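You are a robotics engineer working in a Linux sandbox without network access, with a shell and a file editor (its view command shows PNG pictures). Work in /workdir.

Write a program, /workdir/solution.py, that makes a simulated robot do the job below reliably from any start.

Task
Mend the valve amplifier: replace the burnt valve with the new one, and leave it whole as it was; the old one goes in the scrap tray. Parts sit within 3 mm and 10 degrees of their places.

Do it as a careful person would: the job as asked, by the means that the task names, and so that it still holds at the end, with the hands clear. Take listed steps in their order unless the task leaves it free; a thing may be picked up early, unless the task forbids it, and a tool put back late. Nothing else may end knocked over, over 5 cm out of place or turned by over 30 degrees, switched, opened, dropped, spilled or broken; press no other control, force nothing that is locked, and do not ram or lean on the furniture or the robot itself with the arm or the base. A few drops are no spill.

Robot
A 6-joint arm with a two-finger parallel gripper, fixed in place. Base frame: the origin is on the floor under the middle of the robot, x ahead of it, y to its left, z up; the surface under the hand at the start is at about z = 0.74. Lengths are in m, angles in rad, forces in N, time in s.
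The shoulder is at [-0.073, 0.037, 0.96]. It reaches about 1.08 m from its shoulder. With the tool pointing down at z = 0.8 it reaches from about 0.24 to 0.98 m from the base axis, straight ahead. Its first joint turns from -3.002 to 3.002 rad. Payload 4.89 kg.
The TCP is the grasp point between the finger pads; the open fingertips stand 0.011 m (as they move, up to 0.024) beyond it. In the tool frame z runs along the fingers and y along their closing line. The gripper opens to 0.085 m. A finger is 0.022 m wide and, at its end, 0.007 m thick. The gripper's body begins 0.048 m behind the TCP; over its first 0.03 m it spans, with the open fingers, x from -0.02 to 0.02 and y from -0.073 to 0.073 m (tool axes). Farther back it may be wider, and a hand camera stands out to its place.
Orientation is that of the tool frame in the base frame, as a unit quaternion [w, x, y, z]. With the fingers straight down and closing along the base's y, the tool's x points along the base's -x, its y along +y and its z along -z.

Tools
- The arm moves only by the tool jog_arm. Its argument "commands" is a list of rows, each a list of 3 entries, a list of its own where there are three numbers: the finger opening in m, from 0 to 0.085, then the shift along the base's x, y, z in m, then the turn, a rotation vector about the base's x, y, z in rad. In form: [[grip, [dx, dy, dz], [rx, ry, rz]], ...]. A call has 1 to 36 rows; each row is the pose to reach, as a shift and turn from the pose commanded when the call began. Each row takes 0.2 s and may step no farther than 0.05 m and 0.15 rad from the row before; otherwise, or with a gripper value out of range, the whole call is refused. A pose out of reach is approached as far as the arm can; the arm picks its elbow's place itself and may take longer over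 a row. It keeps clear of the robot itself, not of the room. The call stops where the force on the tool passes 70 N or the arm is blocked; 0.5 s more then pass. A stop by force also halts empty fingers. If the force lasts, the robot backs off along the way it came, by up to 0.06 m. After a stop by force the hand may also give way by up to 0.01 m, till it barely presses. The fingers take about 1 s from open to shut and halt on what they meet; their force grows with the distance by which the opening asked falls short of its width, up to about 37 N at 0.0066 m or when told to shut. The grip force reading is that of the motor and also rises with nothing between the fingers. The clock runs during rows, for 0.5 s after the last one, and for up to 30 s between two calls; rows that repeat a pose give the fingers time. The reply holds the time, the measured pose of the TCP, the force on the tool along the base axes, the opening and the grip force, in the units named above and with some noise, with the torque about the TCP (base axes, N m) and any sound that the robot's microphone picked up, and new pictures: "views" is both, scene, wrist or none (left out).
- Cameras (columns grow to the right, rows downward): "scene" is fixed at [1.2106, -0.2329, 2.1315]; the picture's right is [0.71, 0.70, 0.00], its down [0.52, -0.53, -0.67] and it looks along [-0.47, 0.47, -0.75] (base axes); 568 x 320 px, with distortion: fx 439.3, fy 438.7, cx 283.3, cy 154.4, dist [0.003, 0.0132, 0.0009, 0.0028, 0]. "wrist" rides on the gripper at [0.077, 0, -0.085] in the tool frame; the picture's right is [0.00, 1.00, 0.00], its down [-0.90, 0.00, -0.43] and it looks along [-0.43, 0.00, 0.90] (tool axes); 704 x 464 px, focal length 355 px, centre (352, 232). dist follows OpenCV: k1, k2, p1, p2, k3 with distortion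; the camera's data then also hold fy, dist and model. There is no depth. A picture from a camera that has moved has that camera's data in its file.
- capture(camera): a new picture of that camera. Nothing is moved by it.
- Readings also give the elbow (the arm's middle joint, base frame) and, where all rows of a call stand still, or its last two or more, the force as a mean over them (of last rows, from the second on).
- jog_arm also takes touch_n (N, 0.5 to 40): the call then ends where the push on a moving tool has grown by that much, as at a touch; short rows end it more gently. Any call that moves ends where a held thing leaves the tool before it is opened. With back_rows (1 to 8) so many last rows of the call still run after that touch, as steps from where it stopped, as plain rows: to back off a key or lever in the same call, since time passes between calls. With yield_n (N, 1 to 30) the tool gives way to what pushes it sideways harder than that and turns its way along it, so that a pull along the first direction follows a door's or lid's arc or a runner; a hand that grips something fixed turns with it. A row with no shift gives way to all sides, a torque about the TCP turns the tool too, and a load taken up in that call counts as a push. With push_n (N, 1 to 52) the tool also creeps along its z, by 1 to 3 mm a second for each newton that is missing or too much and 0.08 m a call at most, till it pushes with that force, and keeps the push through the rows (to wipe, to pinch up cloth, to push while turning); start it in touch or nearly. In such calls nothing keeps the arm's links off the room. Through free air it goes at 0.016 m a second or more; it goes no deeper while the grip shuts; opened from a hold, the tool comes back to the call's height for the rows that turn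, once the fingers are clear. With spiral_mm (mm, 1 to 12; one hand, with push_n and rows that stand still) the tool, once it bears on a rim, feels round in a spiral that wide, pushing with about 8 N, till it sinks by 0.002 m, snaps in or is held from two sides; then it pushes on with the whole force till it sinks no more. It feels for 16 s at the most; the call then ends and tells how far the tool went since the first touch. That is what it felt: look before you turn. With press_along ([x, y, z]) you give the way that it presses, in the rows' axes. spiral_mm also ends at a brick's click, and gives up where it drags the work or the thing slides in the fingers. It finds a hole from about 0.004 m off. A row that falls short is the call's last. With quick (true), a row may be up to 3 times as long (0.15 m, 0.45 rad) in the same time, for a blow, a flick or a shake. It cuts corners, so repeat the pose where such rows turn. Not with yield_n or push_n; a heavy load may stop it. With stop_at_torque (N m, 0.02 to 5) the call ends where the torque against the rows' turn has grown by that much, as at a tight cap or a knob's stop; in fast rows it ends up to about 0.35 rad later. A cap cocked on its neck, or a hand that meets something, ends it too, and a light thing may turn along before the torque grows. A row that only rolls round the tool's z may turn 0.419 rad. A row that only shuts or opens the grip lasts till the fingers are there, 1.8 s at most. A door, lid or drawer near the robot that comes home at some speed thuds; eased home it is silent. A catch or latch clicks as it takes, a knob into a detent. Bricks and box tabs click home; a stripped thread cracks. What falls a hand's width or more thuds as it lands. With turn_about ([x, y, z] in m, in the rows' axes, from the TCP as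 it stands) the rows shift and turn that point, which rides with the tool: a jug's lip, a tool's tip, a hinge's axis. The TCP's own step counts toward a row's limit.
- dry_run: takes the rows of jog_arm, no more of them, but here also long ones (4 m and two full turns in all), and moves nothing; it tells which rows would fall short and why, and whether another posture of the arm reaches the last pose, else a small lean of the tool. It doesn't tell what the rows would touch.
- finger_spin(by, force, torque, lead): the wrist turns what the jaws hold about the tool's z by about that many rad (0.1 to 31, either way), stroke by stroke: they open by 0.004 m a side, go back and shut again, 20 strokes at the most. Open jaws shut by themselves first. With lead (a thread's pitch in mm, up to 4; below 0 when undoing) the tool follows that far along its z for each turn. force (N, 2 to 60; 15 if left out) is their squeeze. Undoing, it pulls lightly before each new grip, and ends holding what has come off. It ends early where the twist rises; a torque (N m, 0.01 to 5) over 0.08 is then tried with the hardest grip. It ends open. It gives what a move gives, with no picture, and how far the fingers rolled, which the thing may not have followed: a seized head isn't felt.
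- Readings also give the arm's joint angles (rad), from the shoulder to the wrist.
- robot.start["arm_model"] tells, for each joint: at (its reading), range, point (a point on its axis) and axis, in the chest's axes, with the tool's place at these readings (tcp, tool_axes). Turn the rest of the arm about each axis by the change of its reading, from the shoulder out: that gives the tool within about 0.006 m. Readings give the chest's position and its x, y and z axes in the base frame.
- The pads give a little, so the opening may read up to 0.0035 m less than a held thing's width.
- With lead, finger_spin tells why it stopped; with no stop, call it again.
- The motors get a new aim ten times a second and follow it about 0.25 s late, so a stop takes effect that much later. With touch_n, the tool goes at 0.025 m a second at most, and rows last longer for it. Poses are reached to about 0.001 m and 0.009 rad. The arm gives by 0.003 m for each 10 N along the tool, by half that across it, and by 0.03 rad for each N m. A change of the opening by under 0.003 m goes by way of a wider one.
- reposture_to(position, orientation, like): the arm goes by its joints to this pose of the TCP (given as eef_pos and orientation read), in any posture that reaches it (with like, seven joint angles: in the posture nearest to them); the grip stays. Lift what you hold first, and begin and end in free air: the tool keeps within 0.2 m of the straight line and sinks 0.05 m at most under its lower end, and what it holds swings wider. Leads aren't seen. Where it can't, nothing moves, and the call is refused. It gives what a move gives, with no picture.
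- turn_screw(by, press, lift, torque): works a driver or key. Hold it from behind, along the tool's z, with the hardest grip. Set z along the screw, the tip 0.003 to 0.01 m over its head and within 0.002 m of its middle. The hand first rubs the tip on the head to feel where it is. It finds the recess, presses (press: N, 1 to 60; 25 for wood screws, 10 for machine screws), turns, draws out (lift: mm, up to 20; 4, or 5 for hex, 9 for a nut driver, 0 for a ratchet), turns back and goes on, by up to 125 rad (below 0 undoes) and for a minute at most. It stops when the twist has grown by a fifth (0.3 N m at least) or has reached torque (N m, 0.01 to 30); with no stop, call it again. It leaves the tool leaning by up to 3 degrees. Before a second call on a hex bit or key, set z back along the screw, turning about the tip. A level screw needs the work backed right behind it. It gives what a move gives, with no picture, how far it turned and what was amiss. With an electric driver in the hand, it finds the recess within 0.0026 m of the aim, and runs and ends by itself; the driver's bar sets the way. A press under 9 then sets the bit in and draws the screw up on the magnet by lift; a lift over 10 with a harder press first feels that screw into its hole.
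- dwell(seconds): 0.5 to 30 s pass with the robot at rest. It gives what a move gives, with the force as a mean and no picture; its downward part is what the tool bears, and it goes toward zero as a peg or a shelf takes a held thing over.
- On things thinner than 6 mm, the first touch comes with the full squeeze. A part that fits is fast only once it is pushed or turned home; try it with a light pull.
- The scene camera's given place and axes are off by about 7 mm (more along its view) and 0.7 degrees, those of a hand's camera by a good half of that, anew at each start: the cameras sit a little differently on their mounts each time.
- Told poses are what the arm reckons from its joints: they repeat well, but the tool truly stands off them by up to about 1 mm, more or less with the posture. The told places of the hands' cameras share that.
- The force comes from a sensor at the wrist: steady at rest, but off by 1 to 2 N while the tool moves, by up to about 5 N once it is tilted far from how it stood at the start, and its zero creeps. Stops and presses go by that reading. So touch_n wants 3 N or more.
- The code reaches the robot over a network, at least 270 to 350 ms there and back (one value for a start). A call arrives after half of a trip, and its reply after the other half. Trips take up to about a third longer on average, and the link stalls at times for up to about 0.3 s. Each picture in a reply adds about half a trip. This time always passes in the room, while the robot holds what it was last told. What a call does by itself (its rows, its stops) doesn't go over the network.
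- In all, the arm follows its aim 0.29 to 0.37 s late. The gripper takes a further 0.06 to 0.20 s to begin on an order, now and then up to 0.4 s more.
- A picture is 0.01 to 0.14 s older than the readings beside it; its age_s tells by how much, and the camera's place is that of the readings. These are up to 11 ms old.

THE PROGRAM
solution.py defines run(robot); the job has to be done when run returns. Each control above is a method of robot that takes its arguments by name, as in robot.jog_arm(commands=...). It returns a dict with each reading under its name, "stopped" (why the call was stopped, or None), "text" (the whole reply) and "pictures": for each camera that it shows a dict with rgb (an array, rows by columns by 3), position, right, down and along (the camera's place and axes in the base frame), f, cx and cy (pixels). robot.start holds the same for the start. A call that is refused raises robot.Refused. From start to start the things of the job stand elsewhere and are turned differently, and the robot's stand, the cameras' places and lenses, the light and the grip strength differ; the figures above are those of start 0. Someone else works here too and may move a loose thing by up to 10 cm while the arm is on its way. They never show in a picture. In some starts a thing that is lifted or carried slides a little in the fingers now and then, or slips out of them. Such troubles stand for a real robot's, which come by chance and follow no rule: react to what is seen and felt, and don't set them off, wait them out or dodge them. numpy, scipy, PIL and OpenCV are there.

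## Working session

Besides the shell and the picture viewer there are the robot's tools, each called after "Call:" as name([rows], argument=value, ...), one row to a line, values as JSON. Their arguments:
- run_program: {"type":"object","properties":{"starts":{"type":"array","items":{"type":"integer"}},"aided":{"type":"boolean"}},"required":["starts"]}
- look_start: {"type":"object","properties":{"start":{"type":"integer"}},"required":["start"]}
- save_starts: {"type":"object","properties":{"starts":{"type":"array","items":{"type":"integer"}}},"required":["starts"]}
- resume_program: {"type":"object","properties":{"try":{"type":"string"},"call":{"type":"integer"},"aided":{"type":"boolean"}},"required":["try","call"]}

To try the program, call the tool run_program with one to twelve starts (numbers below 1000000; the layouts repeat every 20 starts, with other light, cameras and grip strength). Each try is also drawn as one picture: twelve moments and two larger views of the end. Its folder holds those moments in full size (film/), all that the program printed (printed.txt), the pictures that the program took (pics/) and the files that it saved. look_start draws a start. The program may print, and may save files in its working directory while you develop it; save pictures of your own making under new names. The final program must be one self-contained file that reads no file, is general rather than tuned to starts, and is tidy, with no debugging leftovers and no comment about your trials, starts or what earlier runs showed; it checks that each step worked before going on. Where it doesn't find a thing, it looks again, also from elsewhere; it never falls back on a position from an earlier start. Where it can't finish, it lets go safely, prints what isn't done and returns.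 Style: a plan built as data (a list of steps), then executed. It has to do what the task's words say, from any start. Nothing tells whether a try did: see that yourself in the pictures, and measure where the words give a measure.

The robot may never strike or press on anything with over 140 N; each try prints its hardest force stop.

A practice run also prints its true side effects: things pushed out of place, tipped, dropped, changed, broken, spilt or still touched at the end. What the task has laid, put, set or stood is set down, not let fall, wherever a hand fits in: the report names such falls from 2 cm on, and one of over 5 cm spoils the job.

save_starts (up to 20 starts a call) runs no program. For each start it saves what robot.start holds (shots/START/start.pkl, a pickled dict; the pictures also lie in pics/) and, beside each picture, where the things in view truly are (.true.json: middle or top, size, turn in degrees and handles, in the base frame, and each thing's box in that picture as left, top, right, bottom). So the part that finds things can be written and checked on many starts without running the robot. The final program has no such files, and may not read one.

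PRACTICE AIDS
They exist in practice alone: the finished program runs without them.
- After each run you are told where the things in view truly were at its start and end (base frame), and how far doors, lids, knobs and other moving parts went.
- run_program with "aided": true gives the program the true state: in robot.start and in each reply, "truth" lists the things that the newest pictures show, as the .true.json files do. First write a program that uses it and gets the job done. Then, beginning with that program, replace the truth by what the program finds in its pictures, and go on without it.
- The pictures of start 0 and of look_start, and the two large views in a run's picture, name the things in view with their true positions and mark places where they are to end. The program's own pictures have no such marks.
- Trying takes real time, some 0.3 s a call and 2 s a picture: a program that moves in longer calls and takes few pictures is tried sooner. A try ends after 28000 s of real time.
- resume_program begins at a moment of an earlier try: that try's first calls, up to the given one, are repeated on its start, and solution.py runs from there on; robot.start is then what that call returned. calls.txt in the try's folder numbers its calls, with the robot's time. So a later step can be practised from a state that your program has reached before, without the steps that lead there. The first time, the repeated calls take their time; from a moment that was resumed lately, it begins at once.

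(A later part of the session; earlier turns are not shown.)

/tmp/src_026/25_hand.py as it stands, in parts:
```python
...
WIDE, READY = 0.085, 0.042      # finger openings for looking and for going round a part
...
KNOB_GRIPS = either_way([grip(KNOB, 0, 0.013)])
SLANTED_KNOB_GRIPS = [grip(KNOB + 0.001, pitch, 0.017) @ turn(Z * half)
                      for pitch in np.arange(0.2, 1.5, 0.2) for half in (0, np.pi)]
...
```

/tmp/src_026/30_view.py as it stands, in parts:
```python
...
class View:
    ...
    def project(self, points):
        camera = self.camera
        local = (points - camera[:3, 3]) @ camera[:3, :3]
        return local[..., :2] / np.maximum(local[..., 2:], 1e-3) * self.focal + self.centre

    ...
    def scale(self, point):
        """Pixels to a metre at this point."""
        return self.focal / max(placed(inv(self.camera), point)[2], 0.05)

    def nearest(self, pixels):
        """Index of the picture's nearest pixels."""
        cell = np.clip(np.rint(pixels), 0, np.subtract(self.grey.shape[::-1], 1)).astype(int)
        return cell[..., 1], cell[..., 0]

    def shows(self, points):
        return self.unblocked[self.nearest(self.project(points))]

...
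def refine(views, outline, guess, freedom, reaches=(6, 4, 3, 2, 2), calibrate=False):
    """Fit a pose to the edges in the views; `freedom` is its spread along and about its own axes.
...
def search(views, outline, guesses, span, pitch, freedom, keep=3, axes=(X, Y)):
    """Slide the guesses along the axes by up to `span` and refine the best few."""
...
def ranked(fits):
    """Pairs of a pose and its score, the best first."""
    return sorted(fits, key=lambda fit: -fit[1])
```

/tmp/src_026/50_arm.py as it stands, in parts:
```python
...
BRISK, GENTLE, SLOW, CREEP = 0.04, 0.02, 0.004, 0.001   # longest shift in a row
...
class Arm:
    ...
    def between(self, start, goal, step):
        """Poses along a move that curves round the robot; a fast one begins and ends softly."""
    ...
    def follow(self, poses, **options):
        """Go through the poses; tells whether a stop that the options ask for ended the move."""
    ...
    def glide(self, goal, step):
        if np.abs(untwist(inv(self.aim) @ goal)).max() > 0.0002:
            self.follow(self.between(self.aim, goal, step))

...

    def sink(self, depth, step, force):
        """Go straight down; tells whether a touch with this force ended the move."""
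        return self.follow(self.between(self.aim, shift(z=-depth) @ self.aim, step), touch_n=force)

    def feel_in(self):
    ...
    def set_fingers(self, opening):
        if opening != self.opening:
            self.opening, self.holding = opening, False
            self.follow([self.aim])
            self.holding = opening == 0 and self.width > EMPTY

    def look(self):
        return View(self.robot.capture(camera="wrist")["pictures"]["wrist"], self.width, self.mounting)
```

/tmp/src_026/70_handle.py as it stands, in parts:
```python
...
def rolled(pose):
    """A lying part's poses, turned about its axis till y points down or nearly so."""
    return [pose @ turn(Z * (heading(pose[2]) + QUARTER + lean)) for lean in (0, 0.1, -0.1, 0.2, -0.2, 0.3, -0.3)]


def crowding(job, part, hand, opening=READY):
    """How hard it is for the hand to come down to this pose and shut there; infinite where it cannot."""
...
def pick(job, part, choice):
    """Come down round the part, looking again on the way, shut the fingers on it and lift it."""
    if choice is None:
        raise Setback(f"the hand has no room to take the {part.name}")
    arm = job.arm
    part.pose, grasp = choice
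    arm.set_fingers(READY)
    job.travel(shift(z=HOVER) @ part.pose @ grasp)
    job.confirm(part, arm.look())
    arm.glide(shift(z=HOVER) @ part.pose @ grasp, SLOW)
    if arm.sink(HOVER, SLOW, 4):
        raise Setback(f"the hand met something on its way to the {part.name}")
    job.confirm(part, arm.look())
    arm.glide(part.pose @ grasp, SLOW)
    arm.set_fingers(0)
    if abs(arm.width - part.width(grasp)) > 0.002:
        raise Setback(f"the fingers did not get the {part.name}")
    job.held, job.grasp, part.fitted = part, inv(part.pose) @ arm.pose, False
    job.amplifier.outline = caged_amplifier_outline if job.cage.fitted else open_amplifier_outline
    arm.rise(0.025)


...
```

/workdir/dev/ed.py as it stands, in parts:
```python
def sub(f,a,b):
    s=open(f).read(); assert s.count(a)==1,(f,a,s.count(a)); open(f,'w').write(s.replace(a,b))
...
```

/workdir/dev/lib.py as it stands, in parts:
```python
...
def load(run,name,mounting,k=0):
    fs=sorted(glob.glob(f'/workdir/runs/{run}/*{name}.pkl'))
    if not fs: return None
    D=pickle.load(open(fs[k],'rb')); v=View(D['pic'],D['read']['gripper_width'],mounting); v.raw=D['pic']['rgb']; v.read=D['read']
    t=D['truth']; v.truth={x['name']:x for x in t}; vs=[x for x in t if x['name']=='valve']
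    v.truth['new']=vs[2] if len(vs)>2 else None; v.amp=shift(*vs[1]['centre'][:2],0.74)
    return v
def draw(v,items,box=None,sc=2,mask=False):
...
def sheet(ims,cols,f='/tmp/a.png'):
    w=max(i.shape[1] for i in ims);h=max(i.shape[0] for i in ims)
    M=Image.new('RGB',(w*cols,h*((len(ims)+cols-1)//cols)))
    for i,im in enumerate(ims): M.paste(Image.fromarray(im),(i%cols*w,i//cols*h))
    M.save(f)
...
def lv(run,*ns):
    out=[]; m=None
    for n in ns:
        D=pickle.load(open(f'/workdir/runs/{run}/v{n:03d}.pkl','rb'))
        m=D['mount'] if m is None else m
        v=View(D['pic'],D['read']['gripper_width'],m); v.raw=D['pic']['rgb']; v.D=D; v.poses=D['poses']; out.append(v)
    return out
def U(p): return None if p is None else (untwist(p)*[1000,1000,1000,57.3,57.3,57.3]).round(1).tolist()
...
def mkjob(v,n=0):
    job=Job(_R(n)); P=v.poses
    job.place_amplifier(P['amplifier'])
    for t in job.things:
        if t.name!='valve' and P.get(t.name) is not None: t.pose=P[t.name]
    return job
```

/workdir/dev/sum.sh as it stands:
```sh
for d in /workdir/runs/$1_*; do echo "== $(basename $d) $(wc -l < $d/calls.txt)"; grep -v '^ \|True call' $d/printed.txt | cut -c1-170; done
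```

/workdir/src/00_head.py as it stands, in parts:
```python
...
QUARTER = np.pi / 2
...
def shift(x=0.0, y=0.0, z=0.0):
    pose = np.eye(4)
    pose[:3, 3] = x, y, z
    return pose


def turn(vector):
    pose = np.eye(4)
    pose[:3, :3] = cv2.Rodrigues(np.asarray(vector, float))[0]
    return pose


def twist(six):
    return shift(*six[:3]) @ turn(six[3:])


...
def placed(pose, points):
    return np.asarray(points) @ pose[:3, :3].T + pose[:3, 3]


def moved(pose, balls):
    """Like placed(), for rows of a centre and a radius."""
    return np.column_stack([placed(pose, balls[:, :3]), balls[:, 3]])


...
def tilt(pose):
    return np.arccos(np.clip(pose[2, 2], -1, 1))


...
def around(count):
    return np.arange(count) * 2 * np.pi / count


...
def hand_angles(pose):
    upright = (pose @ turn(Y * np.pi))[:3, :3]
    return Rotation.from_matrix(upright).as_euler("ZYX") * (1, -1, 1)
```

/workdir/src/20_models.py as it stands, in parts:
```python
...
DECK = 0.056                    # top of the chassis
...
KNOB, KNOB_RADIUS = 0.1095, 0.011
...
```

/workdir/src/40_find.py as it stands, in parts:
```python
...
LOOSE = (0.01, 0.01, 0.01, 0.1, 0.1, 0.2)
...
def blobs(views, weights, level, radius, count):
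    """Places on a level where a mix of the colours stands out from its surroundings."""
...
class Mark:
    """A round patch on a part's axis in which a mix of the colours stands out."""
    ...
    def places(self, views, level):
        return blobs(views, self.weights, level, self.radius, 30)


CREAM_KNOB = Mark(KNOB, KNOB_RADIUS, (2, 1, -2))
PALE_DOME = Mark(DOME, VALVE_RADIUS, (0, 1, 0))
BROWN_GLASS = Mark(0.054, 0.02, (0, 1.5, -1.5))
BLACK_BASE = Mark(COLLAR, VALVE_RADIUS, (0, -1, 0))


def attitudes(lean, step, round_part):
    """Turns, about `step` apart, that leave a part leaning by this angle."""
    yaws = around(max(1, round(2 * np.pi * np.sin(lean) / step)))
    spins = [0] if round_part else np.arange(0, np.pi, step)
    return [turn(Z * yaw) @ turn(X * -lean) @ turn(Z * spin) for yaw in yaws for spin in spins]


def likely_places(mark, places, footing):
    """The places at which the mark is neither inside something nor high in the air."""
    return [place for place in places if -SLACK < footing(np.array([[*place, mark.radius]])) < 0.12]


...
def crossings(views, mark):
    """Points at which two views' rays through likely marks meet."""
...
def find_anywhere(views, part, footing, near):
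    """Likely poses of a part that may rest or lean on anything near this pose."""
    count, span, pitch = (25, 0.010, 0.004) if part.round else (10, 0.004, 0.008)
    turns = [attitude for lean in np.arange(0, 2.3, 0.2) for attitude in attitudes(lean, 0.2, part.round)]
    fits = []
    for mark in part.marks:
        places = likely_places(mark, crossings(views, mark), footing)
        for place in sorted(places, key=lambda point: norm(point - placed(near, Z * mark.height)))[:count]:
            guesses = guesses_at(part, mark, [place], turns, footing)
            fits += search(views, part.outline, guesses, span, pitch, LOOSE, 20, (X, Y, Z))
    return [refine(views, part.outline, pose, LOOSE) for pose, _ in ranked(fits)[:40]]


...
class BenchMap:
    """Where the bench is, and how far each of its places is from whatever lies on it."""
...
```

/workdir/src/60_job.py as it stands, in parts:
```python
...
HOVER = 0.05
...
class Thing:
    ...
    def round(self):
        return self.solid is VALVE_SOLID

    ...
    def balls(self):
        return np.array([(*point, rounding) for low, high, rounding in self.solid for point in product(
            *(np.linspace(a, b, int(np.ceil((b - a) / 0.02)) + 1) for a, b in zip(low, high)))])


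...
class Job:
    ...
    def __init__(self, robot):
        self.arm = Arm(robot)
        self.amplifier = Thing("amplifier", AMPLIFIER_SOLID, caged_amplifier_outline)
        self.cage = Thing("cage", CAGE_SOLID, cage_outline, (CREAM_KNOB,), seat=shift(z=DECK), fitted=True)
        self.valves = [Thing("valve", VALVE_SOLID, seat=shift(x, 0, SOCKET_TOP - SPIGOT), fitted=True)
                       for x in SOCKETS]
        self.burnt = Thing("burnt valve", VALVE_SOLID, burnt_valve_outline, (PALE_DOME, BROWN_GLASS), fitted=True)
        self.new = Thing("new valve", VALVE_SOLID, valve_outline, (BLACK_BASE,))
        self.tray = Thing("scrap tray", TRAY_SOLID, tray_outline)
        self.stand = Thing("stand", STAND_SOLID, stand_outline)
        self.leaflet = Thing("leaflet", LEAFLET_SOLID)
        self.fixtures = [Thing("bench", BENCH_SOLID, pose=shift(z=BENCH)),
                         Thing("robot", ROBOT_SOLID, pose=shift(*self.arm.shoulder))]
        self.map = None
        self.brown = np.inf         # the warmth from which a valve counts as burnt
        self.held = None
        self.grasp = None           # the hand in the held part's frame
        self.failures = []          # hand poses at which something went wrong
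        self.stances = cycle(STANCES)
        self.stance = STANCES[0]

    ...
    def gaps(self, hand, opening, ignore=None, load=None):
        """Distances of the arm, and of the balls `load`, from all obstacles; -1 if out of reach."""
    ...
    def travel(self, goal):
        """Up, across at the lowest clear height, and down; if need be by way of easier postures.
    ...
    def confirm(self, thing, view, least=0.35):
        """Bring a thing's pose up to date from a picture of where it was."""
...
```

```bash
cd /workdir; sh dev/sum.sh 027; grep 'fit <genexpr> cage \|choose\|> survey\|fit seek' runs/027_start148/printed.txt | cut -c1-150 | head -30
```

```text
== 027_start148 315
Setback (put the cage back): the cage is not in sight.
Setback (put the cage back): the cage is not in sight.
Setback (put the cage back): the cage is not in sight.
Setback (put the cage back): the cage is not in sight.
Setback (put the cage back): the cage is not in sight.
Setback (put the cage back): the cage is not in sight.
Setback (put the cage back): the cage is not in sight.
Setback (put the cage back): the cage is not in sight.
Setback (put the cage back): the cage is not in sight.
Setback (put the cage back): the cage is not in sight.
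STEP put the cage back False call 315
Not done: put the cage back; take the hand away.
 > survey 152
  fit seek cage 0.12 [373.7, 600.3, 919.1, 0.0, 0.1, -0.5] d [1.4, -0.2, 0.0, 0.0, -0.0, -0.4]
  fit <genexpr> cage 0.1 [380.5, 605.8, 919.1, 0.0, 0.1, -1.6] d [8.2, 5.3, 0.0, -0.0, 0.0, -1.6]
  fit <genexpr> cage 0.13 [373.5, 602.8, 929.4, -0.3, 2.6, -1.7] d [1.2, 2.3, 10.3, -0.3, 2.4, -1.6]
 > survey 167
  fit seek cage 0.05 [372.6, 601.1, 919.1, 0.0, 0.1, -0.6] d [0.3, 0.6, 0.0, -0.0, 0.0, -0.5]
  fit <genexpr> cage 0.07 [375.3, 599.5, 919.1, 0.0, 0.1, -0.4] d [3.1, -1.0, -0.0, 0.0, 0.0, -0.3]
  fit <genexpr> cage 0.09 [372.9, 599.1, 916.8, -1.5, 0.3, -0.5] d [0.6, -1.4, -2.3, -1.5, 0.2, -0.5]
 > survey 181
  fit seek cage 0.09 [370.6, 599.8, 919.1, 0.0, 0.1, 1.8] d [-1.6, -0.7, -0.0, 0.0, 0.0, 1.9]
  fit <genexpr> cage 0.15 [368.4, 603.2, 919.1, 0.0, 0.1, 2.6] d [-3.9, 2.7, 0.0, -0.0, 0.0, 2.7]
  fit <genexpr> cage 0.17 [367.1, 600.8, 926.1, -1.3, 0.6, 1.9] d [-5.1, 0.3, 7.0, -1.3, 0.5, 1.9]
 > survey 195
  fit seek cage 0.03 [372.6, 599.9, 919.1, 0.0, 0.1, 0.7] d [0.4, -0.6, 0.0, -0.0, -0.0, 0.8]
  fit <genexpr> cage 0.11 [602.2, 401.6, 767.4, -66.8, 73.0, -73.0] d [-8.4, 0.0, -0.8, -0.0, 6.0, -0.0]
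  fit <genexpr> cage 0.12 [608.6, 396.7, 764.2, -67.2, 73.0, -60.8] d [-3.4, 3.2, 5.5, -3.0, -1.4, 7.2]
  fit <genexpr> cage 0.07 [377.7, 601.3, 919.0, 0.0, 0.1, -0.6] d [5.5, 0.8, -0.0, 0.0, -0.0, -0.5]
  fit <genexpr> cage 0.08 [372.0, 599.7, 912.7, -3.0, 0.8, -1.4] d [-0.2, -0.8, -6.4, -3.0, 0.7, -1.3]
 > survey 216
  fit seek cage 0.1 [373.4, 600.1, 919.1, 0.0, 0.1, -0.3] d [1.1, -0.4, -0.0, 0.0, -0.0, -0.2]
  fit <genexpr> cage 0.08 [376.7, 606.0, 919.1, 0.0, 0.1, -0.2] d [4.5, 5.5, 0.0, -0.0, -0.0, -0.1]
  fit <genexpr> cage 0.13 [372.6, 603.3, 929.8, 0.4, 2.8, -1.6] d [0.3, 2.8, 10.7, 0.4, 2.7, -1.6]
 > survey 230
  fit seek cage 0.05 [372.7, 600.3, 919.1, 0.0, 0.1, 0.0] d [0.4, -0.2, -0.0, -0.0, -0.0, 0.1]
  fit <genexpr> cage 0.07 [374.4, 601.2, 919.1, 0.0, 0.1, -1.1] d [2.2, 0.7, -0.0, -0.0, 0.0, -1.1]
  fit <genexpr> cage 0.08 [373.9, 598.9, 918.9, -1.2, 2.0, 0.1] d [1.6, -1.6, -0.1, -1.3, 1.9, 0.2]
 > survey 244
  fit seek cage 0.09 [371.0, 599.9, 919.1, 0.0, 0.1, 1.2] d [-1.2, -0.6, -0.0, -0.0, -0.0, 1.3]
  fit <genexpr> cage 0.13 [368.7, 602.2, 919.1, 0.0, 0.1, 3.4] d [-3.6, 1.6, 0.0, -0.0, -0.0, 3.4]
  fit <genexpr> cage 0.19 [367.4, 600.4, 926.2, -0.9, 0.7, 2.1] d [-4.9, -0.1, 7.1, -1.0, 0.6, 2.2]
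```

```bash
cd /workdir; export OMP_NUM_THREADS=1; cat > /tmp/a3.py <<'E'
exec(open('/workdir/dev/lib.py').read())
import re
run='027_start148'
txt=open(f'runs/{run}/printed.txt').read()
ims=[]
for m in list(re.finditer('> survey',txt))[:3]:
    ns=[int(x) for x in re.findall(r'pic (\d+)',txt[m.end():])[:5]]
    vs=lv(run,*ns); job=mkjob(vs[-1],8); job.map=BenchMap(vs[:3],job.amplifier.pose)
    c=np.array([0.363,0.486,0.796])
    if not ims:
        G=[shift(*c)@turn(Z*np.radians(y))@turn(Y*r)@turn(X*np.radians(113))@shift(z=-0.058) for y in (-16,-12,-8) for r in np.arange(-.4,.41,.1)]
        fits=search(vs,cage_outline,G,0.008,0.004,LOOSE,10,(X,Y,Z)); P=fits[0][0]; print([(U(p),round(s,2)) for p,s in fits[:3]])
    ok=partial(job.footing,vs,job.cage); K=placed(P,Z*KNOB)
    print(ns,'knob',K,'footing',ok(moved(P,job.cage.balls())),ok(np.array([[*K,.011]])),refine(vs,cage_outline,P,LOOSE)[1])
    cr=crossings(vs,CREAM_KNOB); pl=sorted(likely_places(CREAM_KNOB,cr,ok),key=lambda p:norm(p-placed(job.cage.pose,Z*KNOB)))
    print(len(cr),len(pl),min(norm(p-K) for p in cr),[(i,round(norm(p-K),3)) for i,p in enumerate(pl) if norm(p-K)<0.02])
    ims+=[draw(v,[(cage_outline,P)],150,1.4) for v in vs[3:]]
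sheet(ims,3)
job.cage.pose=P; job.cage.fitted=False
grips = KNOB_GRIPS + [inv(P) @ rolled(P)[0] @ g for g in SLANTED_KNOB_GRIPS]
for g in grips: h=P@g; print(np.degrees(hand_angles(h)).round(),round(h[2,2],2),crowding(job,job.cage,h),job.gaps(h,READY,job.cage).min().round(3))
E
python3 /tmp/a3.py
```

```text
[([371.2, 540.4, 816.4, 108.9, -17.8, 1.0], np.float64(0.71)), ([371.1, 540.4, 816.4, 108.8, -17.9, 1.1], np.float64(0.71)), ([371.1, 540.4, 816.4, 108.8, -17.9, 1.1], np.float64(0.7))]
[155, 157, 159, 161, 163] knob [0.3559 0.4388 0.7784] footing 0.00025881962987178014 0.003282727222385349 0.6956521739130435
272 89 0.0255490510172164 []
[169, 171, 173, 175, 177] knob [0.3559 0.4388 0.7784] footing 0.00025881962987178014 0.0032907999100616793 0.7651991614255765
198 90 0.028742273745840936 []
[183, 185, 187, 189, 191] knob [0.3559 0.4388 0.7784] footing 0.00025881962987178014 0.003316520585470193 0.5777777777777777
218 53 0.026821003072514227 []
[-126.   67. -155.] 0.35 inf -0.182
[ 54. -67. 155.] 0.35 inf -0.182
[ 81. -81. 180.] 0.15 inf -0.152
[ -99.   81. -180.] 0.15 inf -0.152
[-99. -87.  -0.] -0.05 inf -1.0
[81. 87.  0.] -0.05 inf -0.109
[-99. -76.  -0.] -0.24 inf -0.064
[81. 76.  0.] -0.24 inf -0.064
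[-99. -64.  -0.] -0.43 inf -0.027
[81. 64.  0.] -0.43 inf -0.027
[-99. -53.  -0.] -0.6 1.9350551664778362 0.003
[81. 53.  0.] -0.6 2.5111192319577023 0.003
[-99. -42.  -0.] -0.75 1.5523995950166278 0.003
[81. 42.  0.] -0.75 1.5523995950166278 0.003
[-99. -30.  -0.] -0.87 1.3914411641837405 0.004
[81. 30.  0.] -0.87 1.3914406177830843 0.004
```

View /tmp/a.png

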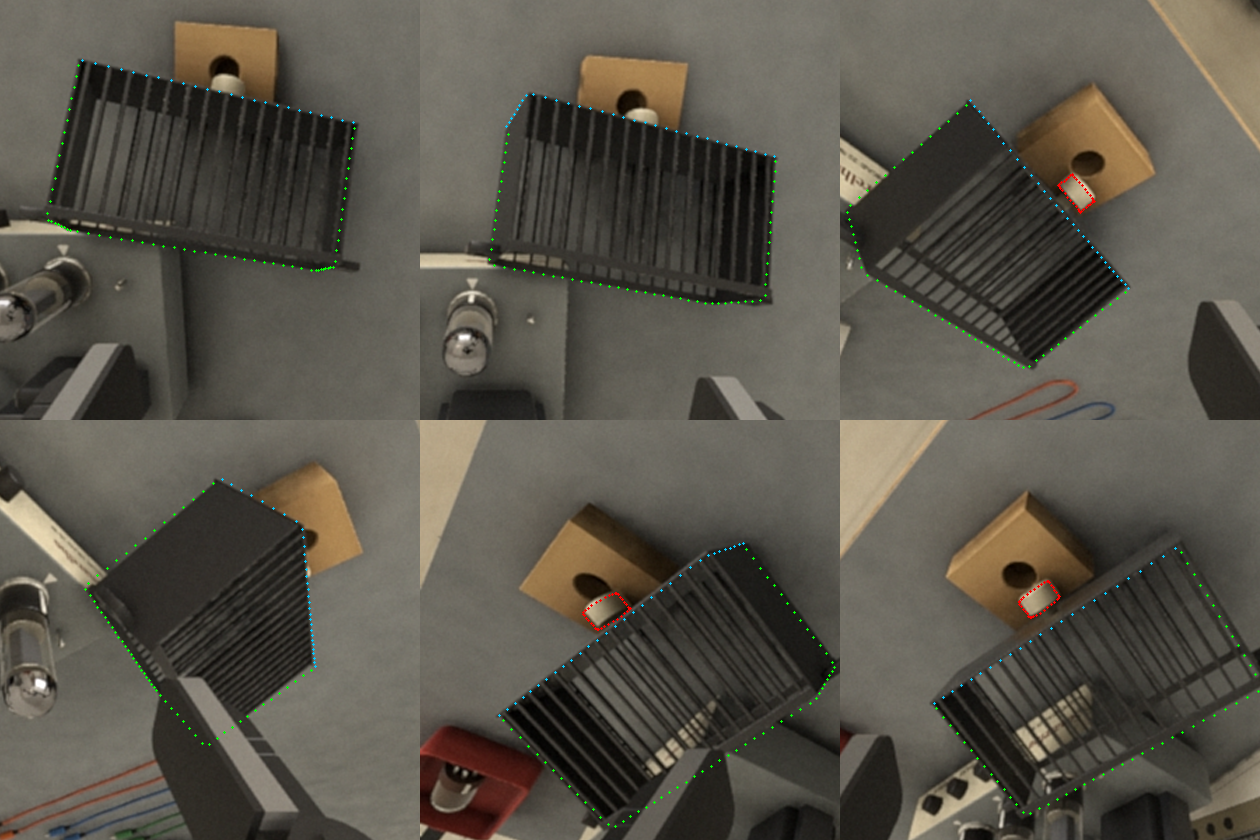

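```bash
cd /workdir; export OMP_NUM_THREADS=1; cat > /tmp/a4.py <<'E'
exec(open('/workdir/dev/lib.py').read())
import re
J=[]
for run in sorted(glob.glob('runs/02[0-4]_*')+glob.glob('runs/027*')+glob.glob('runs/019*')):
    txt=open(run+'/printed.txt').read(); k=0
    for m in re.finditer(r'> survey',txt):
        seg=txt[m.end():]; seg=seg[:re.search('\n >|Setback|STEP',seg).start()]; ns=[int(x) for x in re.findall(r'pic (\d+)',seg)[:5]]
        if not re.search(r'fit seek cage.*\n   jog',seg): continue
        v,=lv(run[5:],ns[-1]); t=[x for x in v.D['truth'] or [] if x['name']=='valve cage']
        if not t or t[0]['tilt']<3 or abs(t[0]['tilt']-91)<3 or k>2: continue
        k+=1; J.append((run[5:],ns,t[0]))
pickle.dump(J,open('/tmp/askew.pkl','wb'))
for run,ns,t in J:
    vs=lv(run,*ns); job=mkjob(vs[-1]); job.map=BenchMap(vs[:3],job.amplifier.pose); ok=partial(job.footing,vs,job.cage); c=np.array(t['centre'])
    o=f"{run} {ns[0]} {t['tilt']}"
    for r in (0.06,0.08,0.11):
        M=Mark(0.055,r,(0,-1,0)); cr=crossings(vs,M); pl=[p for p in cr if 0.0<ok(np.array([[*p,0]]))<0.1]
        o+=f" | {len(cr)} {len(pl)} {sorted(round(1000*norm(p-c)) for p in pl)[:4]}"
    print(o)
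E
python3 /tmp/a4.py
```

```text
023_start141 171 18 | 124 12 [42, 53, 96, 103] | 106 12 [24, 43, 67, 73] | 63 6 [134, 158, 369, 373]
024_start143 70 6 | 152 16 [77, 120, 128, 134] | 96 13 [24, 43, 55, 58] | 76 6 [73, 102, 146, 283]
024_start145 124 21 | 116 14 [63, 70, 73, 86] | 126 19 [28, 30, 61, 63] | 62 6 [74, 87, 91, 157]
024_start145 138 21 | 108 21 [54, 55, 69, 73] | 76 20 [58, 60, 64, 65] | 50 9 [79, 86, 93, 111]
024_start145 152 21 | 89 11 [5, 64, 87, 104] | 76 13 [61, 65, 71, 79] | 52 6 [72, 87, 111, 212]
024_start146 147 38 | 121 17 [31, 69, 71, 83] | 64 7 [60, 70, 74, 84] | 48 4 [37, 76, 237, 304]
024_start148 155 113 | 144 20 [54, 59, 61, 62] | 124 11 [40, 50, 58, 201] | 105 9 [38, 51, 54, 72]
024_start148 169 113 | 125 26 [29, 39, 40, 53] | 88 14 [14, 32, 37, 38] | 69 9 [64, 68, 190, 193]
024_start148 183 113 | 105 11 [41, 45, 54, 62] | 82 8 [47, 55, 203, 232] | 78 8 [33, 35, 36, 50]
024_start153 39 114 | 120 17 [15, 29, 42, 54] | 81 15 [16, 29, 60, 202] | 57 12 [51, 59, 67, 213]
024_start153 61 114 | 92 17 [17, 22, 30, 38] | 68 19 [23, 44, 65, 73] | 45 7 [50, 217, 245, 252]
024_start153 75 114 | 95 14 [9, 54, 63, 206] | 73 9 [38, 203, 205, 205] | 44 5 [33, 59, 70, 310]
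027_start148 155 113 | 144 19 [53, 60, 60, 63] | 119 12 [20, 41, 50, 52] | 102 10 [32, 40, 40, 57]
027_start148 169 113 | 119 32 [20, 28, 40, 41] | 46 13 [11, 27, 32, 34] | 33 12 [21, 34, 56, 60]
027_start148 183 113 | 131 25 [55, 56, 57, 62] | 80 17 [54, 59, 63, 68] | 85 12 [35, 59, 59, 64]
```

```bash
cd /workdir; export OMP_NUM_THREADS=1; cat > /tmp/a5.py <<'E'
exec(open('/workdir/dev/lib.py').read())
from multiprocessing import Pool
J=pickle.load(open('/tmp/askew.pkl','rb'))
def true(a):
    run,ns,t=a; vs=lv(run,*ns); c=np.array(t['centre'])
    G=[shift(*c)@A@shift(z=-0.058) for A in attitudes(np.radians(t['tilt']),0.12,False)]
    f=search(vs,cage_outline,G,0.004,0.008,LOOSE,20,(X,Y,Z)); return ranked([refine(vs,cage_outline,p,LOOSE) for p,_ in f[:5]])[0]
first={}
for a in J: first.setdefault(a[0][4:],a)
T=dict(zip(first,Pool(2).map(true,first.values()))); pickle.dump(T,open('/tmp/askewT.pkl','wb'))
print({k:(U(v[0]),round(float(v[1]),2)) for k,v in T.items()})
E
python3 /tmp/a5.py; cat > /tmp/a6.py <<'E'
exec(open('/workdir/dev/lib.py').read())
J=pickle.load(open('/tmp/askew.pkl','rb')); T=pickle.load(open('/tmp/askewT.pkl','rb'))
for run,ns,t in J:
    vs=lv(run,*ns); job=mkjob(vs[-1]); job.map=BenchMap(vs[:3],job.amplifier.pose); ok=partial(job.footing,vs,job.cage); K=placed(T[run[4:]][0],Z*KNOB)
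    o=f"{run} {ns[0]} {t['tilt']} seen {sum(v.shows(K) for v in vs)}"
    for w in ((2,1,-2),(0,1,0),(-1,2,0)):
        M=Mark(KNOB,KNOB_RADIUS,w); pl=sorted(likely_places(M,crossings(vs,M),ok),key=lambda p:norm(p-placed(job.cage.pose,Z*KNOB)))
        i=int(np.argmin([norm(p-K) for p in pl])); pl2=[p for p in pl if ok(np.array([[*p,.011]]))>-0.004]; i2=int(np.argmin([norm(p-K) for p in pl2]))
        o+=f" | {i}/{len(pl)} {round(1000*norm(pl[i]-K))}; {i2}/{len(pl2)} {round(1000*norm(pl2[i2]-K))}"
    print(o)
E
python3 /tmp/a6.py
```

```text
{'start141': ([238.2, 512.7, 772.7, -28.9, 1.4, 177.5], 0.64), 'start143': ([458.3, 564.4, 796.2, -0.8, -6.2, 3.6], 0.68), 'start145': ([455.1, 576.5, 776.9, -32.2, 0.8, 175.6], 0.77), 'start146': ([448.5, 527.1, 835.2, 30.1, -40.0, -164.1], 0.61), 'start148': ([370.7, 540.4, 816.4, 24.0, 144.9, -102.3], 0.7), 'start153': ([308.2, 386.6, 802.4, -16.2, -145.2, 93.7], 0.57)}
023_start141 171 18 seen 5 | 3/102 5; 3/75 5 | 9/115 8; 9/86 8 | 7/125 8; 7/95 8
024_start143 70 6 seen 5 | 5/115 4; 5/82 4 | 12/131 6; 12/111 6 | 19/130 7; 19/106 7
024_start145 124 21 seen 4 | 17/137 2; 17/103 2 | 25/129 7; 25/98 7 | 28/124 7; 28/102 7
024_start145 138 21 seen 3 | 14/121 2; 14/95 2 | 28/148 4; 28/123 4 | 30/137 4; 30/115 4
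024_start145 152 21 seen 2 | 7/70 2; 7/47 2 | 29/97 6; 29/70 6 | 27/90 10; 27/66 10
024_start146 147 38 seen 2 | 14/147 9; 14/109 9 | 16/152 6; 16/122 6 | 21/147 6; 21/121 6
024_start148 155 113 seen 5 | 42/89 25; 38/62 25 | 94/120 2; 82/93 2 | 84/111 2; 75/86 2
024_start148 169 113 seen 5 | 52/103 26; 47/76 26 | 98/125 11; 93/103 31 | 95/130 11; 86/105 11
024_start148 183 113 seen 4 | 30/63 28; 25/44 28 | 57/81 10; 51/66 10 | 53/76 15; 41/54 18
024_start153 39 114 seen 5 | 116/127 10; 91/98 10 | 151/155 11; 121/125 11 | 150/154 11; 120/124 11
024_start153 61 114 seen 4 | 67/106 81; 51/72 81 | 107/139 86; 90/111 86 | 100/130 86; 87/107 86
024_start153 75 114 seen 4 | 54/89 105; 44/63 105 | 78/97 91; 62/74 91 | 59/81 93; 44/60 93
027_start148 155 113 seen 5 | 47/89 25; 43/67 25 | 88/117 3; 77/90 3 | 85/113 4; 75/89 4
027_start148 169 113 seen 5 | 58/90 29; 47/59 29 | 75/91 42; 50/65 63 | 33/97 129; 31/70 129
027_start148 183 113 seen 4 | 19/53 27; 14/38 28 | 50/81 5; 43/65 5 | 40/75 9; 33/55 9
```

```bash
cd /workdir; export OMP_NUM_THREADS=1; cat > /tmp/a6.py <<'E'
exec(open('/workdir/dev/lib.py').read())
J=pickle.load(open('/tmp/askew.pkl','rb')); T=pickle.load(open('/tmp/askewT.pkl','rb'))
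def prom(vs,M,p):
    out=[]
    for v in vs:
        if not v.shows(p): continue
        c=v.project(p); r=M.radius*v.scale(p); u=np.column_stack([np.cos(around(12)),np.sin(around(12))])
        a,b=(np.log(v.rgb[v.nearest(c+k*r*u)]+15)@M.weights for k in (0.45,1.7))
        out.append(np.median(a)-np.median(b))
    return np.median(out)
for run,ns,t in J:
    vs=lv(run,*ns); job=mkjob(vs[-1]); job.map=BenchMap(vs[:3],job.amplifier.pose); ok=partial(job.footing,vs,job.cage); K=placed(T[run[4:]][0],Z*KNOB)
    o=f"{run} {ns[0]} {t['tilt']} seen {sum(v.shows(K) for v in vs)}"
    for w in ((2,1,-2),(0,1,0),(0,2,-1)):
        M=Mark(KNOB,KNOB_RADIUS,w); pl=sorted(likely_places(M,crossings(vs,M),ok),key=lambda p:-prom(vs,M,p))
        i=int(np.argmin([norm(p-K) for p in pl])); pl2=sorted(pl,key=lambda p:2*norm(p-placed(job.cage.pose,Z*KNOB))-prom(vs,M,p)); i2=int(np.argmin([norm(p-K) for p in pl2]))
        o+=f" | {i},{i2}/{len(pl)} {round(1000*norm(pl[i]-K))}"
    print(o)
E
python3 /tmp/a6.py
```

```text
023_start141 171 18 seen 5 | 0,0/102 5 | 1,0/115 8 | 0,0/99 5
024_start143 70 6 seen 5 | 2,0/115 4 | 0,0/131 6 | 0,0/128 4
024_start145 124 21 seen 4 | 3,0/137 2 | 1,0/129 7 | 1,0/131 3
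024_start145 138 21 seen 3 | 0,0/121 2 | 1,1/148 4 | 1,0/129 3
024_start145 152 21 seen 2 | 1,0/70 2 | 2,0/97 6 | 2,0/93 2
024_start146 147 38 seen 2 | 6,1/147 9 | 2,2/152 6 | 2,1/154 6
024_start148 155 113 seen 5 | 86,78/89 25 | 4,3/120 2 | 15,27/111 9
024_start148 169 113 seen 5 | 36,39/103 26 | 60,98/125 11 | 90,109/122 29
024_start148 183 113 seen 4 | 31,29/63 28 | 1,0/81 10 | 25,43/85 18
024_start153 39 114 seen 5 | 84,115/127 10 | 64,141/155 11 | 79,139/148 11
024_start153 61 114 seen 4 | 5,5/106 81 | 24,31/139 86 | 13,17/124 86
024_start153 75 114 seen 4 | 47,62/89 105 | 95,92/97 91 | 80,98/112 99
027_start148 155 113 seen 5 | 86,79/89 25 | 4,4/117 3 | 2,0/116 8
027_start148 169 113 seen 5 | 5,3/90 29 | 45,78/91 42 | 13,22/98 31
027_start148 183 113 seen 4 | 3,1/53 27 | 2,0/81 5 | 16,16/75 14
```

```bash
cd /workdir; export OMP_NUM_THREADS=1; cat > /tmp/e.py <<'E'
exec(open('dev/ed.py').read())
f='src/40_find.py'
sub(f,'''        return blobs(views, self.weights, level, self.radius, 30)
''','''        return blobs(views, self.weights, level, self.radius, 30)

    def contrast(self, view, point):
        ring = self.radius * view.scale(point) * np.column_stack([np.cos(around(12)), np.sin(around(12))])
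        inner, outer = (np.log(view.rgb[view.nearest(view.project(point) + size * ring)] + 15) @ self.weights
                        for size in (0.45, 1.7))
        return np.median(inner) - np.median(outer)
''')
sub(f,'''PALE_DOME =''','''PALE_KNOB = Mark(KNOB, KNOB_RADIUS, (0, 1, 0))
PALE_DOME =''')
sub(f,'''        places = likely_places(mark, crossings(views, mark), footing)
        for place in sorted(places, key=lambda point: norm(point - placed(near, Z * mark.height)))[:count]:
''','''        places = [(place, np.median([mark.contrast(view, place) for view in views if view.shows(place)])
                   - 2 * norm(place - placed(near, Z * mark.height)))
                  for place in likely_places(mark, crossings(views, mark), footing)]
        for place, _ in ranked(places)[:count]:
''')
sub(f,'(10, 0.004, 0.008)','(6, 0.004, 0.008)')
sub('src/60_job.py','''cage_outline, (CREAM_KNOB,), seat=shift(z=DECK), fitted=True)''','''cage_outline, (CREAM_KNOB, PALE_KNOB), seat=shift(z=DECK), fitted=True)''')
E
python3 /tmp/e.py; cat > /tmp/a7.py <<'E'
exec(open('/workdir/dev/lib.py').read())
import re
for run in sorted(glob.glob('runs/01[6-9]_*')+glob.glob('runs/02[0-4]_*')):
    txt=open(run+'/printed.txt').read(); done=set()
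    for m in re.finditer(r'> (survey|check_scrap)',txt):
        seg=txt[m.end():]; e=re.search('\n >|Setback|STEP',seg)
        if not e or m[1]!='survey': continue
        seg=seg[:e.start()]; ns=[int(x) for x in re.findall(r'pic (\d+)',seg)[:3]]
        for k in re.finditer(r'fit seek (valve|burnt_valve).*\n   jog',seg):
            name={'valve':'new','burnt_valve':'burnt'}[k[1]]; ex=[int(x) for x in re.findall(r'pic (\d+)',seg[k.end():])[:2]]
            f=[x for x in re.findall(r'fit <genexpr> '+k[1]+r' (\S+) (\[.*?\])',seg[k.end():]) if float(x[0])>0.45]
            if not f: continue
            P=twist(np.array(eval(f[-1][1]))/[1000,1000,1000,57.3,57.3,57.3])
            vs=lv(run[5:],*ns,*ex); job=mkjob(vs[-1]); job.map=BenchMap(vs[:3],job.amplifier.pose); part=getattr(job,name); ok=partial(job.footing,vs,part)
            if job.burnt.pose is not None: job.valves.pop()
            o=f"{run[5:]} {ns[0]} {name} {np.degrees(tilt(P)):.0f}"
            for M in part.marks:
                K=placed(P,Z*M.height); pl=likely_places(M,crossings(vs,M),ok); d=np.array([norm(p-placed(part.pose,Z*M.height)) for p in pl]); c=np.array([np.median([M.contrast(v,p) for v in vs if v.shows(p)]) for p in pl]); e=np.array([norm(p-K) for p in pl])
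                near=e<max(0.012,e.min()+1e-6)
                o+=f" | {[int(np.argmax(near[np.argsort(w*d-c)])) for w in (1000,5,2)]} {e.min()*1000:.0f}"
            print(o)
E
python3 /tmp/a7.py
```

```text
021_start128 63 burnt 92 | [9, 7, 4] 30 | [1, 1, 0] 11
022_start128 63 burnt 92 | [13, 8, 4] 30 | [2, 2, 0] 4
022_start128 86 burnt 92 | [0, 0, 0] 9 | [0, 0, 0] 8
022_start128 111 burnt 88 | [0, 0, 0] 16 | [1, 2, 2] 8
023_start129 43 new 2 | [0, 1, 1] 22
023_start129 137 new 2 | [0, 0, 0] 23
023_start130 64 burnt 92 | [44, 35, 22] 10 | [1, 1, 0] 15
023_start130 87 burnt 92 | [0, 6, 13] 35 | [0, 0, 0] 3
023_start130 87 new 2 | [0, 1, 1] 22
023_start130 118 burnt 92 | [0, 6, 15] 39 | [0, 0, 0] 6
023_start132 117 new 1 | [1, 1, 16] 24
023_start134 63 burnt 91 | [7, 0, 0] 9 | [0, 0, 0] 9
023_start139 132 new 91 | [38, 26, 14] 10
023_start141 171 burnt 92 | [0, 0, 0] 10 | [0, 0, 1] 7
023_start144 41 new 92 | [45, 21, 7] 10
024_start142 121 new 2 | [5, 5, 24] 12
024_start143 153 new 3 | [1, 1, 8] 12
024_start148 93 new 1 | [0, 1, 9] 10
```

```bash
cd /workdir; sed -i 's|                   - 2 \* norm(place - placed(near|                   - 3 * norm(place - placed(near|' src/40_find.py; echo 'PLAN[0].attempts=5' > /tmp/few.py; python3 dev/resume.py 024_start148 152 /tmp/few.py
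```

```text
1667 solution.py
```

Call:
resume_program(try="024_start148", call=152, aided=true)

```text
start 148: the program ran to its end; ended at 654 s after 86 calls; force stops 0; side effects: none; picture: runs/028_start148/film.png
truly, at the start (base frame, m): valve middle [0.472, 0.57, 0.832], turned 0.0 degrees; valve middle [0.53, 0.57, 0.832], turned 0.0 degrees; valve middle [0.28, 0.527, 0.786], turned -175.0 degrees; valve cage middle [0.53, 0.57, 0.854], turned 0.0 degrees; burnt valve middle [0.588, 0.57, 0.832], turned 0.0 degrees; scrap top [0.68, 0.43, 0.744], turned 0.0 degrees
truly, at the end (base frame, m): valve middle [0.472, 0.57, 0.832], turned 0.0 degrees; valve middle [0.53, 0.57, 0.832], turned 0.0 degrees; valve middle [0.588, 0.57, 0.832], turned 0.0 degrees; valve cage middle [0.365, 0.487, 0.796], turned -11.0 degrees; burnt valve middle [0.667, 0.422, 0.759], turned -87.0 degrees; scrap top [0.68, 0.43, 0.744], turned 0.0 degrees; valve stand middle [0.361, 0.426, 0.752], turned -4.0 degrees; amplifier chassis middle [0.53, 0.603, 0.799], turned 0.0 degrees; scrap tray middle [0.68, 0.43, 0.756], turned 0.0 degrees; orange power lead middle [0.11, 0.752, 0.742]; blue power lead middle [0.04, 0.722, 0.742]
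```

```bash
cd /workdir; sh dev/sum.sh 028; awk '/> right_cage/{f=1} f' runs/028_start148/printed.txt | grep -v 'search\|leaflet\|amplifier\|w 0.085\|pic [0-9]* $' | cut -c1-170 | head -42
```

```text
== 028_start148 238
Setback (put the cage back): the hand met something on its way to the cage.
Setback (put the cage back): the hand met something on its way to the cage.
Setback (put the cage back): the hand met something on its way to the cage.
Setback (put the cage back): the hand met something on its way to the cage.
Setback (put the cage back): the hand met something on its way to the cage.
STEP put the cage back False call 237
Not done: put the cage back; take the hand away.
 > right_cage 167
  choose cage ([353.6, 428.2, 792.2, 82.0, 29.8, 0.0], [3.0, 16.5, 113.4, 79.8, -80.2, -0.0]) 0.0
   jog 168 t 485.1 1  [375.8, 467.5, 967.6, 110.3, 14.2, -0.3] w 0.0423 0.0 F [0.57, 0.9, 0.68]  
   jog 169 t 488.2 10  [353.3, 428.3, 852.7, 82.0, 29.8, -0.1] w 0.0423 0.1 F [1.7, 1.6, 1.5]  
   jog 170 t 489.4 1  [353.3, 428.4, 842.5, 82.0, 29.8, -0.1] w 0.0423 0.1 F [2.1, 1.8, 1.6]  
  fit confirm cage 0.49 [369.6, 539.1, 815.3, 108.8, -17.5, 1.4] d [0.5, -0.1, 0.2, 0.1, -0.1, -0.0]
  fit confirm cage 0.49 [369.6, 539.2, 815.3, 108.8, -17.4, 1.5] d [0.4, -0.1, 0.1, 0.1, -0.1, -0.0]
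   jog 172 t 491.2 1  [353.3, 428.3, 842.5, 82.0, 29.8, -0.1] w 0.0423 0.0 F [1.9, 2.1, 1.4]  
   jog 173 t 493.2 13 4 [354.1, 427.7, 829.2, 82.0, 29.8, -0.1] w 0.0423 0.1 F [0.9, 0.5, 2.2]  stopped in row 6: the force on the tool 
Setback (put the cage back): the hand met something on its way to the cage.
 > back_off 173
   jog 174 t 495.5 6  [354.1, 427.8, 849.6, 82.0, 29.8, -0.1] w 0.0423 0.1 F [1.6, 1.6, 1.0]  
 > park_cage 174
 > survey 174
  fit seek cage 0.7 [370.9, 540.6, 816.1, 108.8, -17.8, 1.0] d [1.1, -0.0, -1.8, 0.0, -0.5, -0.0]
  fit seek burnt_valve 0.57 [621.0, 420.6, 758.2, -71.2, 69.2, -67.1] d [-0.7, -0.0, 0.2, 0.0, 1.1, -0.0]
 > right_cage 181
  choose cage ([353.5, 425.3, 789.9, 81.9, 41.4, 0.0], [2.8, 15.6, 116.7, 79.8, -68.8, 0.0]) 0.0
   jog 182 t 514.3 1  [69.3, 489.8, 1119.9, 90.1, -11.4, -0.2] w 0.0423 0.0 F [0.1, -0.26, -0.67]  
   jog 183 t 518.5 16  [353.3, 425.5, 849.8, 82.2, 41.4, -0.3] w 0.0423 0.1 F [1.5, 2.2, 1.9]  
   jog 184 t 519.8 1  [353.3, 425.6, 839.9, 82.1, 41.3, -0.2] w 0.0423 0.1 F [2.0, 2.1, 1.9]  
  fit confirm cage 0.44 [369.2, 539.7, 815.2, 108.9, -17.3, 1.6] d [-0.6, -0.1, -0.5, 0.1, 0.2, -0.0]
  fit confirm cage 0.43 [369.0, 539.8, 815.2, 108.9, -17.3, 1.7] d [-0.8, -0.1, -0.5, 0.1, 0.3, 0.0]
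   jog 186 t 521.7 1  [353.4, 425.6, 839.9, 82.1, 41.3, -0.2] w 0.0423 0.1 F [1.7, 2.0, 2.0]  
   jog 187 t 523.6 13 4 [353.0, 425.6, 828.0, 82.2, 41.3, -0.4] w 0.0423 0.0 F [1.4, 1.1, 2.3]  stopped in row 6: the force on the tool 
Setback (put the cage back): the hand met something on its way to the cage.
 > back_off 187
   jog 188 t 525.9 6  [353.3, 426.0, 847.7, 82.2, 41.4, -0.3] w 0.0423 0.0 F [2.0, 2.5, 1.9]  
 > park_cage 188
 > survey 188
   pic 191 valve cage [0.364, 0.486, 0.796] -12.0 113
  fit seek cage 0.66 [370.3, 540.9, 815.9, 108.9, -17.7, 1.1] d [0.9, -0.0, -1.5, -0.0, -0.6, -0.0]
  fit seek burnt_valve 0.59 [621.4, 420.2, 758.2, -71.4, 68.9, -66.8] d [-0.3, -0.0, 0.5, 0.0, 0.7, 0.0]
 > right_cage 195
  choose cage ([353.2, 423.6, 787.2, -97.8, -53.0, 0.0], [2.5, 14.1, 119.7, -100.3, 57.3, 0.0]) 0.1
   jog 196 t 544.6 1  [69.0, 489.5, 1119.0, 90.3, -11.4, -0.2] w 0.0423 0.1 F [0.53, -0.15, -0.32]  
   jog 197 t 550.6 24  [193.1, 482.7, 1003.5, 10.2, -29.3, 0.1] w 0.0423 0.1 F [-1.1, -1.3, 0.6]  
   jog 198 t 556.4 24  [346.9, 426.5, 853.5, -93.4, -52.1, 0.0] w 0.0423 0.1 F [2.3, 2.5, 2.7]  
   jog 199 t 558.5 5  [353.4, 423.5, 847.2, -97.5, -52.9, 0.3] w 0.0423 0.0 F [2.1, 2.3, 3.3]  
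   jog 200 t 559.7 1  [353.1, 423.3, 837.6, -97.3, -52.8, 0.3] w 0.0423 0.1 F [2.0, 2.5, 3.2]  
  fit confirm cage 0.68 [370.2, 539.7, 815.5, 108.9, -17.5, 1.5] d [1.1, 0.1, -0.2, -0.0, -0.2, -0.0]
  fit confirm cage 0.69 [370.2, 539.7, 815.5, 108.9, -17.5, 1.4] d [1.1, 0.0, -0.2, -0.0, -0.2, -0.0]
```

```bash
cd /workdir; cat > /tmp/e.py <<'E'
exec(open('dev/ed.py').read())
f='src/70_handle.py'
sub(f,'''    arm.set_fingers(READY)
    job.travel(shift(z=HOVER) @ part.pose @ grasp)
    job.confirm(part, arm.look())
    arm.glide(shift(z=HOVER) @ part.pose @ grasp, SLOW)
    if arm.sink(HOVER, SLOW, 4):
''','''    under_lid = part is job.cage and tilt(part.pose) > QUARTER + 0.08
    hover = shift(*HOVER * (-(part.pose @ grasp)[:3, 2] if under_lid else Z))
    arm.set_fingers(READY)
    job.travel(hover @ part.pose @ grasp)
    job.confirm(part, arm.look())
    arm.glide(hover @ part.pose @ grasp, SLOW)
    if arm.probe(inv(hover) @ arm.aim, SLOW, 4):
''')
f='src/50_arm.py'
sub(f,'''    def sink(self, depth, step, force):
        """Go straight down; tells whether a touch with this force ended the move."""
        return self.follow(self.between(self.aim, shift(z=-depth) @ self.aim, step), touch_n=force)
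''','''    def probe(self, goal, step, force):
        """Tells whether a touch with this force ended the move."""
        return self.follow(self.between(self.aim, goal, step), touch_n=force)

    def sink(self, depth, step, force):
        return self.probe(shift(z=-depth) @ self.aim, step, force)
''')
E
python3 /tmp/e.py; python3 dev/resume.py 028_start148 167 /tmp/few.py; head -3 runs/028_start148/calls.txt; grep -n '^16[67]' runs/028_start148/calls.txt
```

```text
1672 solution.py
1 4.3 s jog_arm
2 4.7 s capture
3 9.0 s jog_arm
166:166 482.6 s jog_arm
167:167 482.9 s capture
```

Call:
resume_program(try="028_start148", call=167, aided=true)

```text
start 148: the program ran to its end; ended at 623 s after 51 calls; force stops 0; side effects: none; picture: runs/029_start148/film.png
truly, at the start (base frame, m): valve middle [0.472, 0.57, 0.832], turned 0.0 degrees; valve middle [0.53, 0.57, 0.832], turned 0.0 degrees; valve middle [0.28, 0.527, 0.786], turned -175.0 degrees; valve cage middle [0.53, 0.57, 0.854], turned 0.0 degrees; burnt valve middle [0.588, 0.57, 0.832], turned 0.0 degrees; scrap top [0.68, 0.43, 0.744], turned 0.0 degrees
truly, at the end (base frame, m): valve middle [0.472, 0.57, 0.832], turned 0.0 degrees; valve middle [0.53, 0.57, 0.832], turned 0.0 degrees; valve middle [0.588, 0.57, 0.832], turned 0.0 degrees; valve cage middle [0.53, 0.57, 0.854], turned 0.0 degrees; burnt valve middle [0.667, 0.422, 0.759], turned -87.0 degrees; scrap top [0.68, 0.43, 0.744], turned 0.0 degrees; scrap tray middle [0.68, 0.43, 0.756], turned 0.0 degrees; valve stand middle [0.361, 0.425, 0.752], turned -4.0 degrees; amplifier chassis middle [0.53, 0.603, 0.799], turned 0.0 degrees
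```

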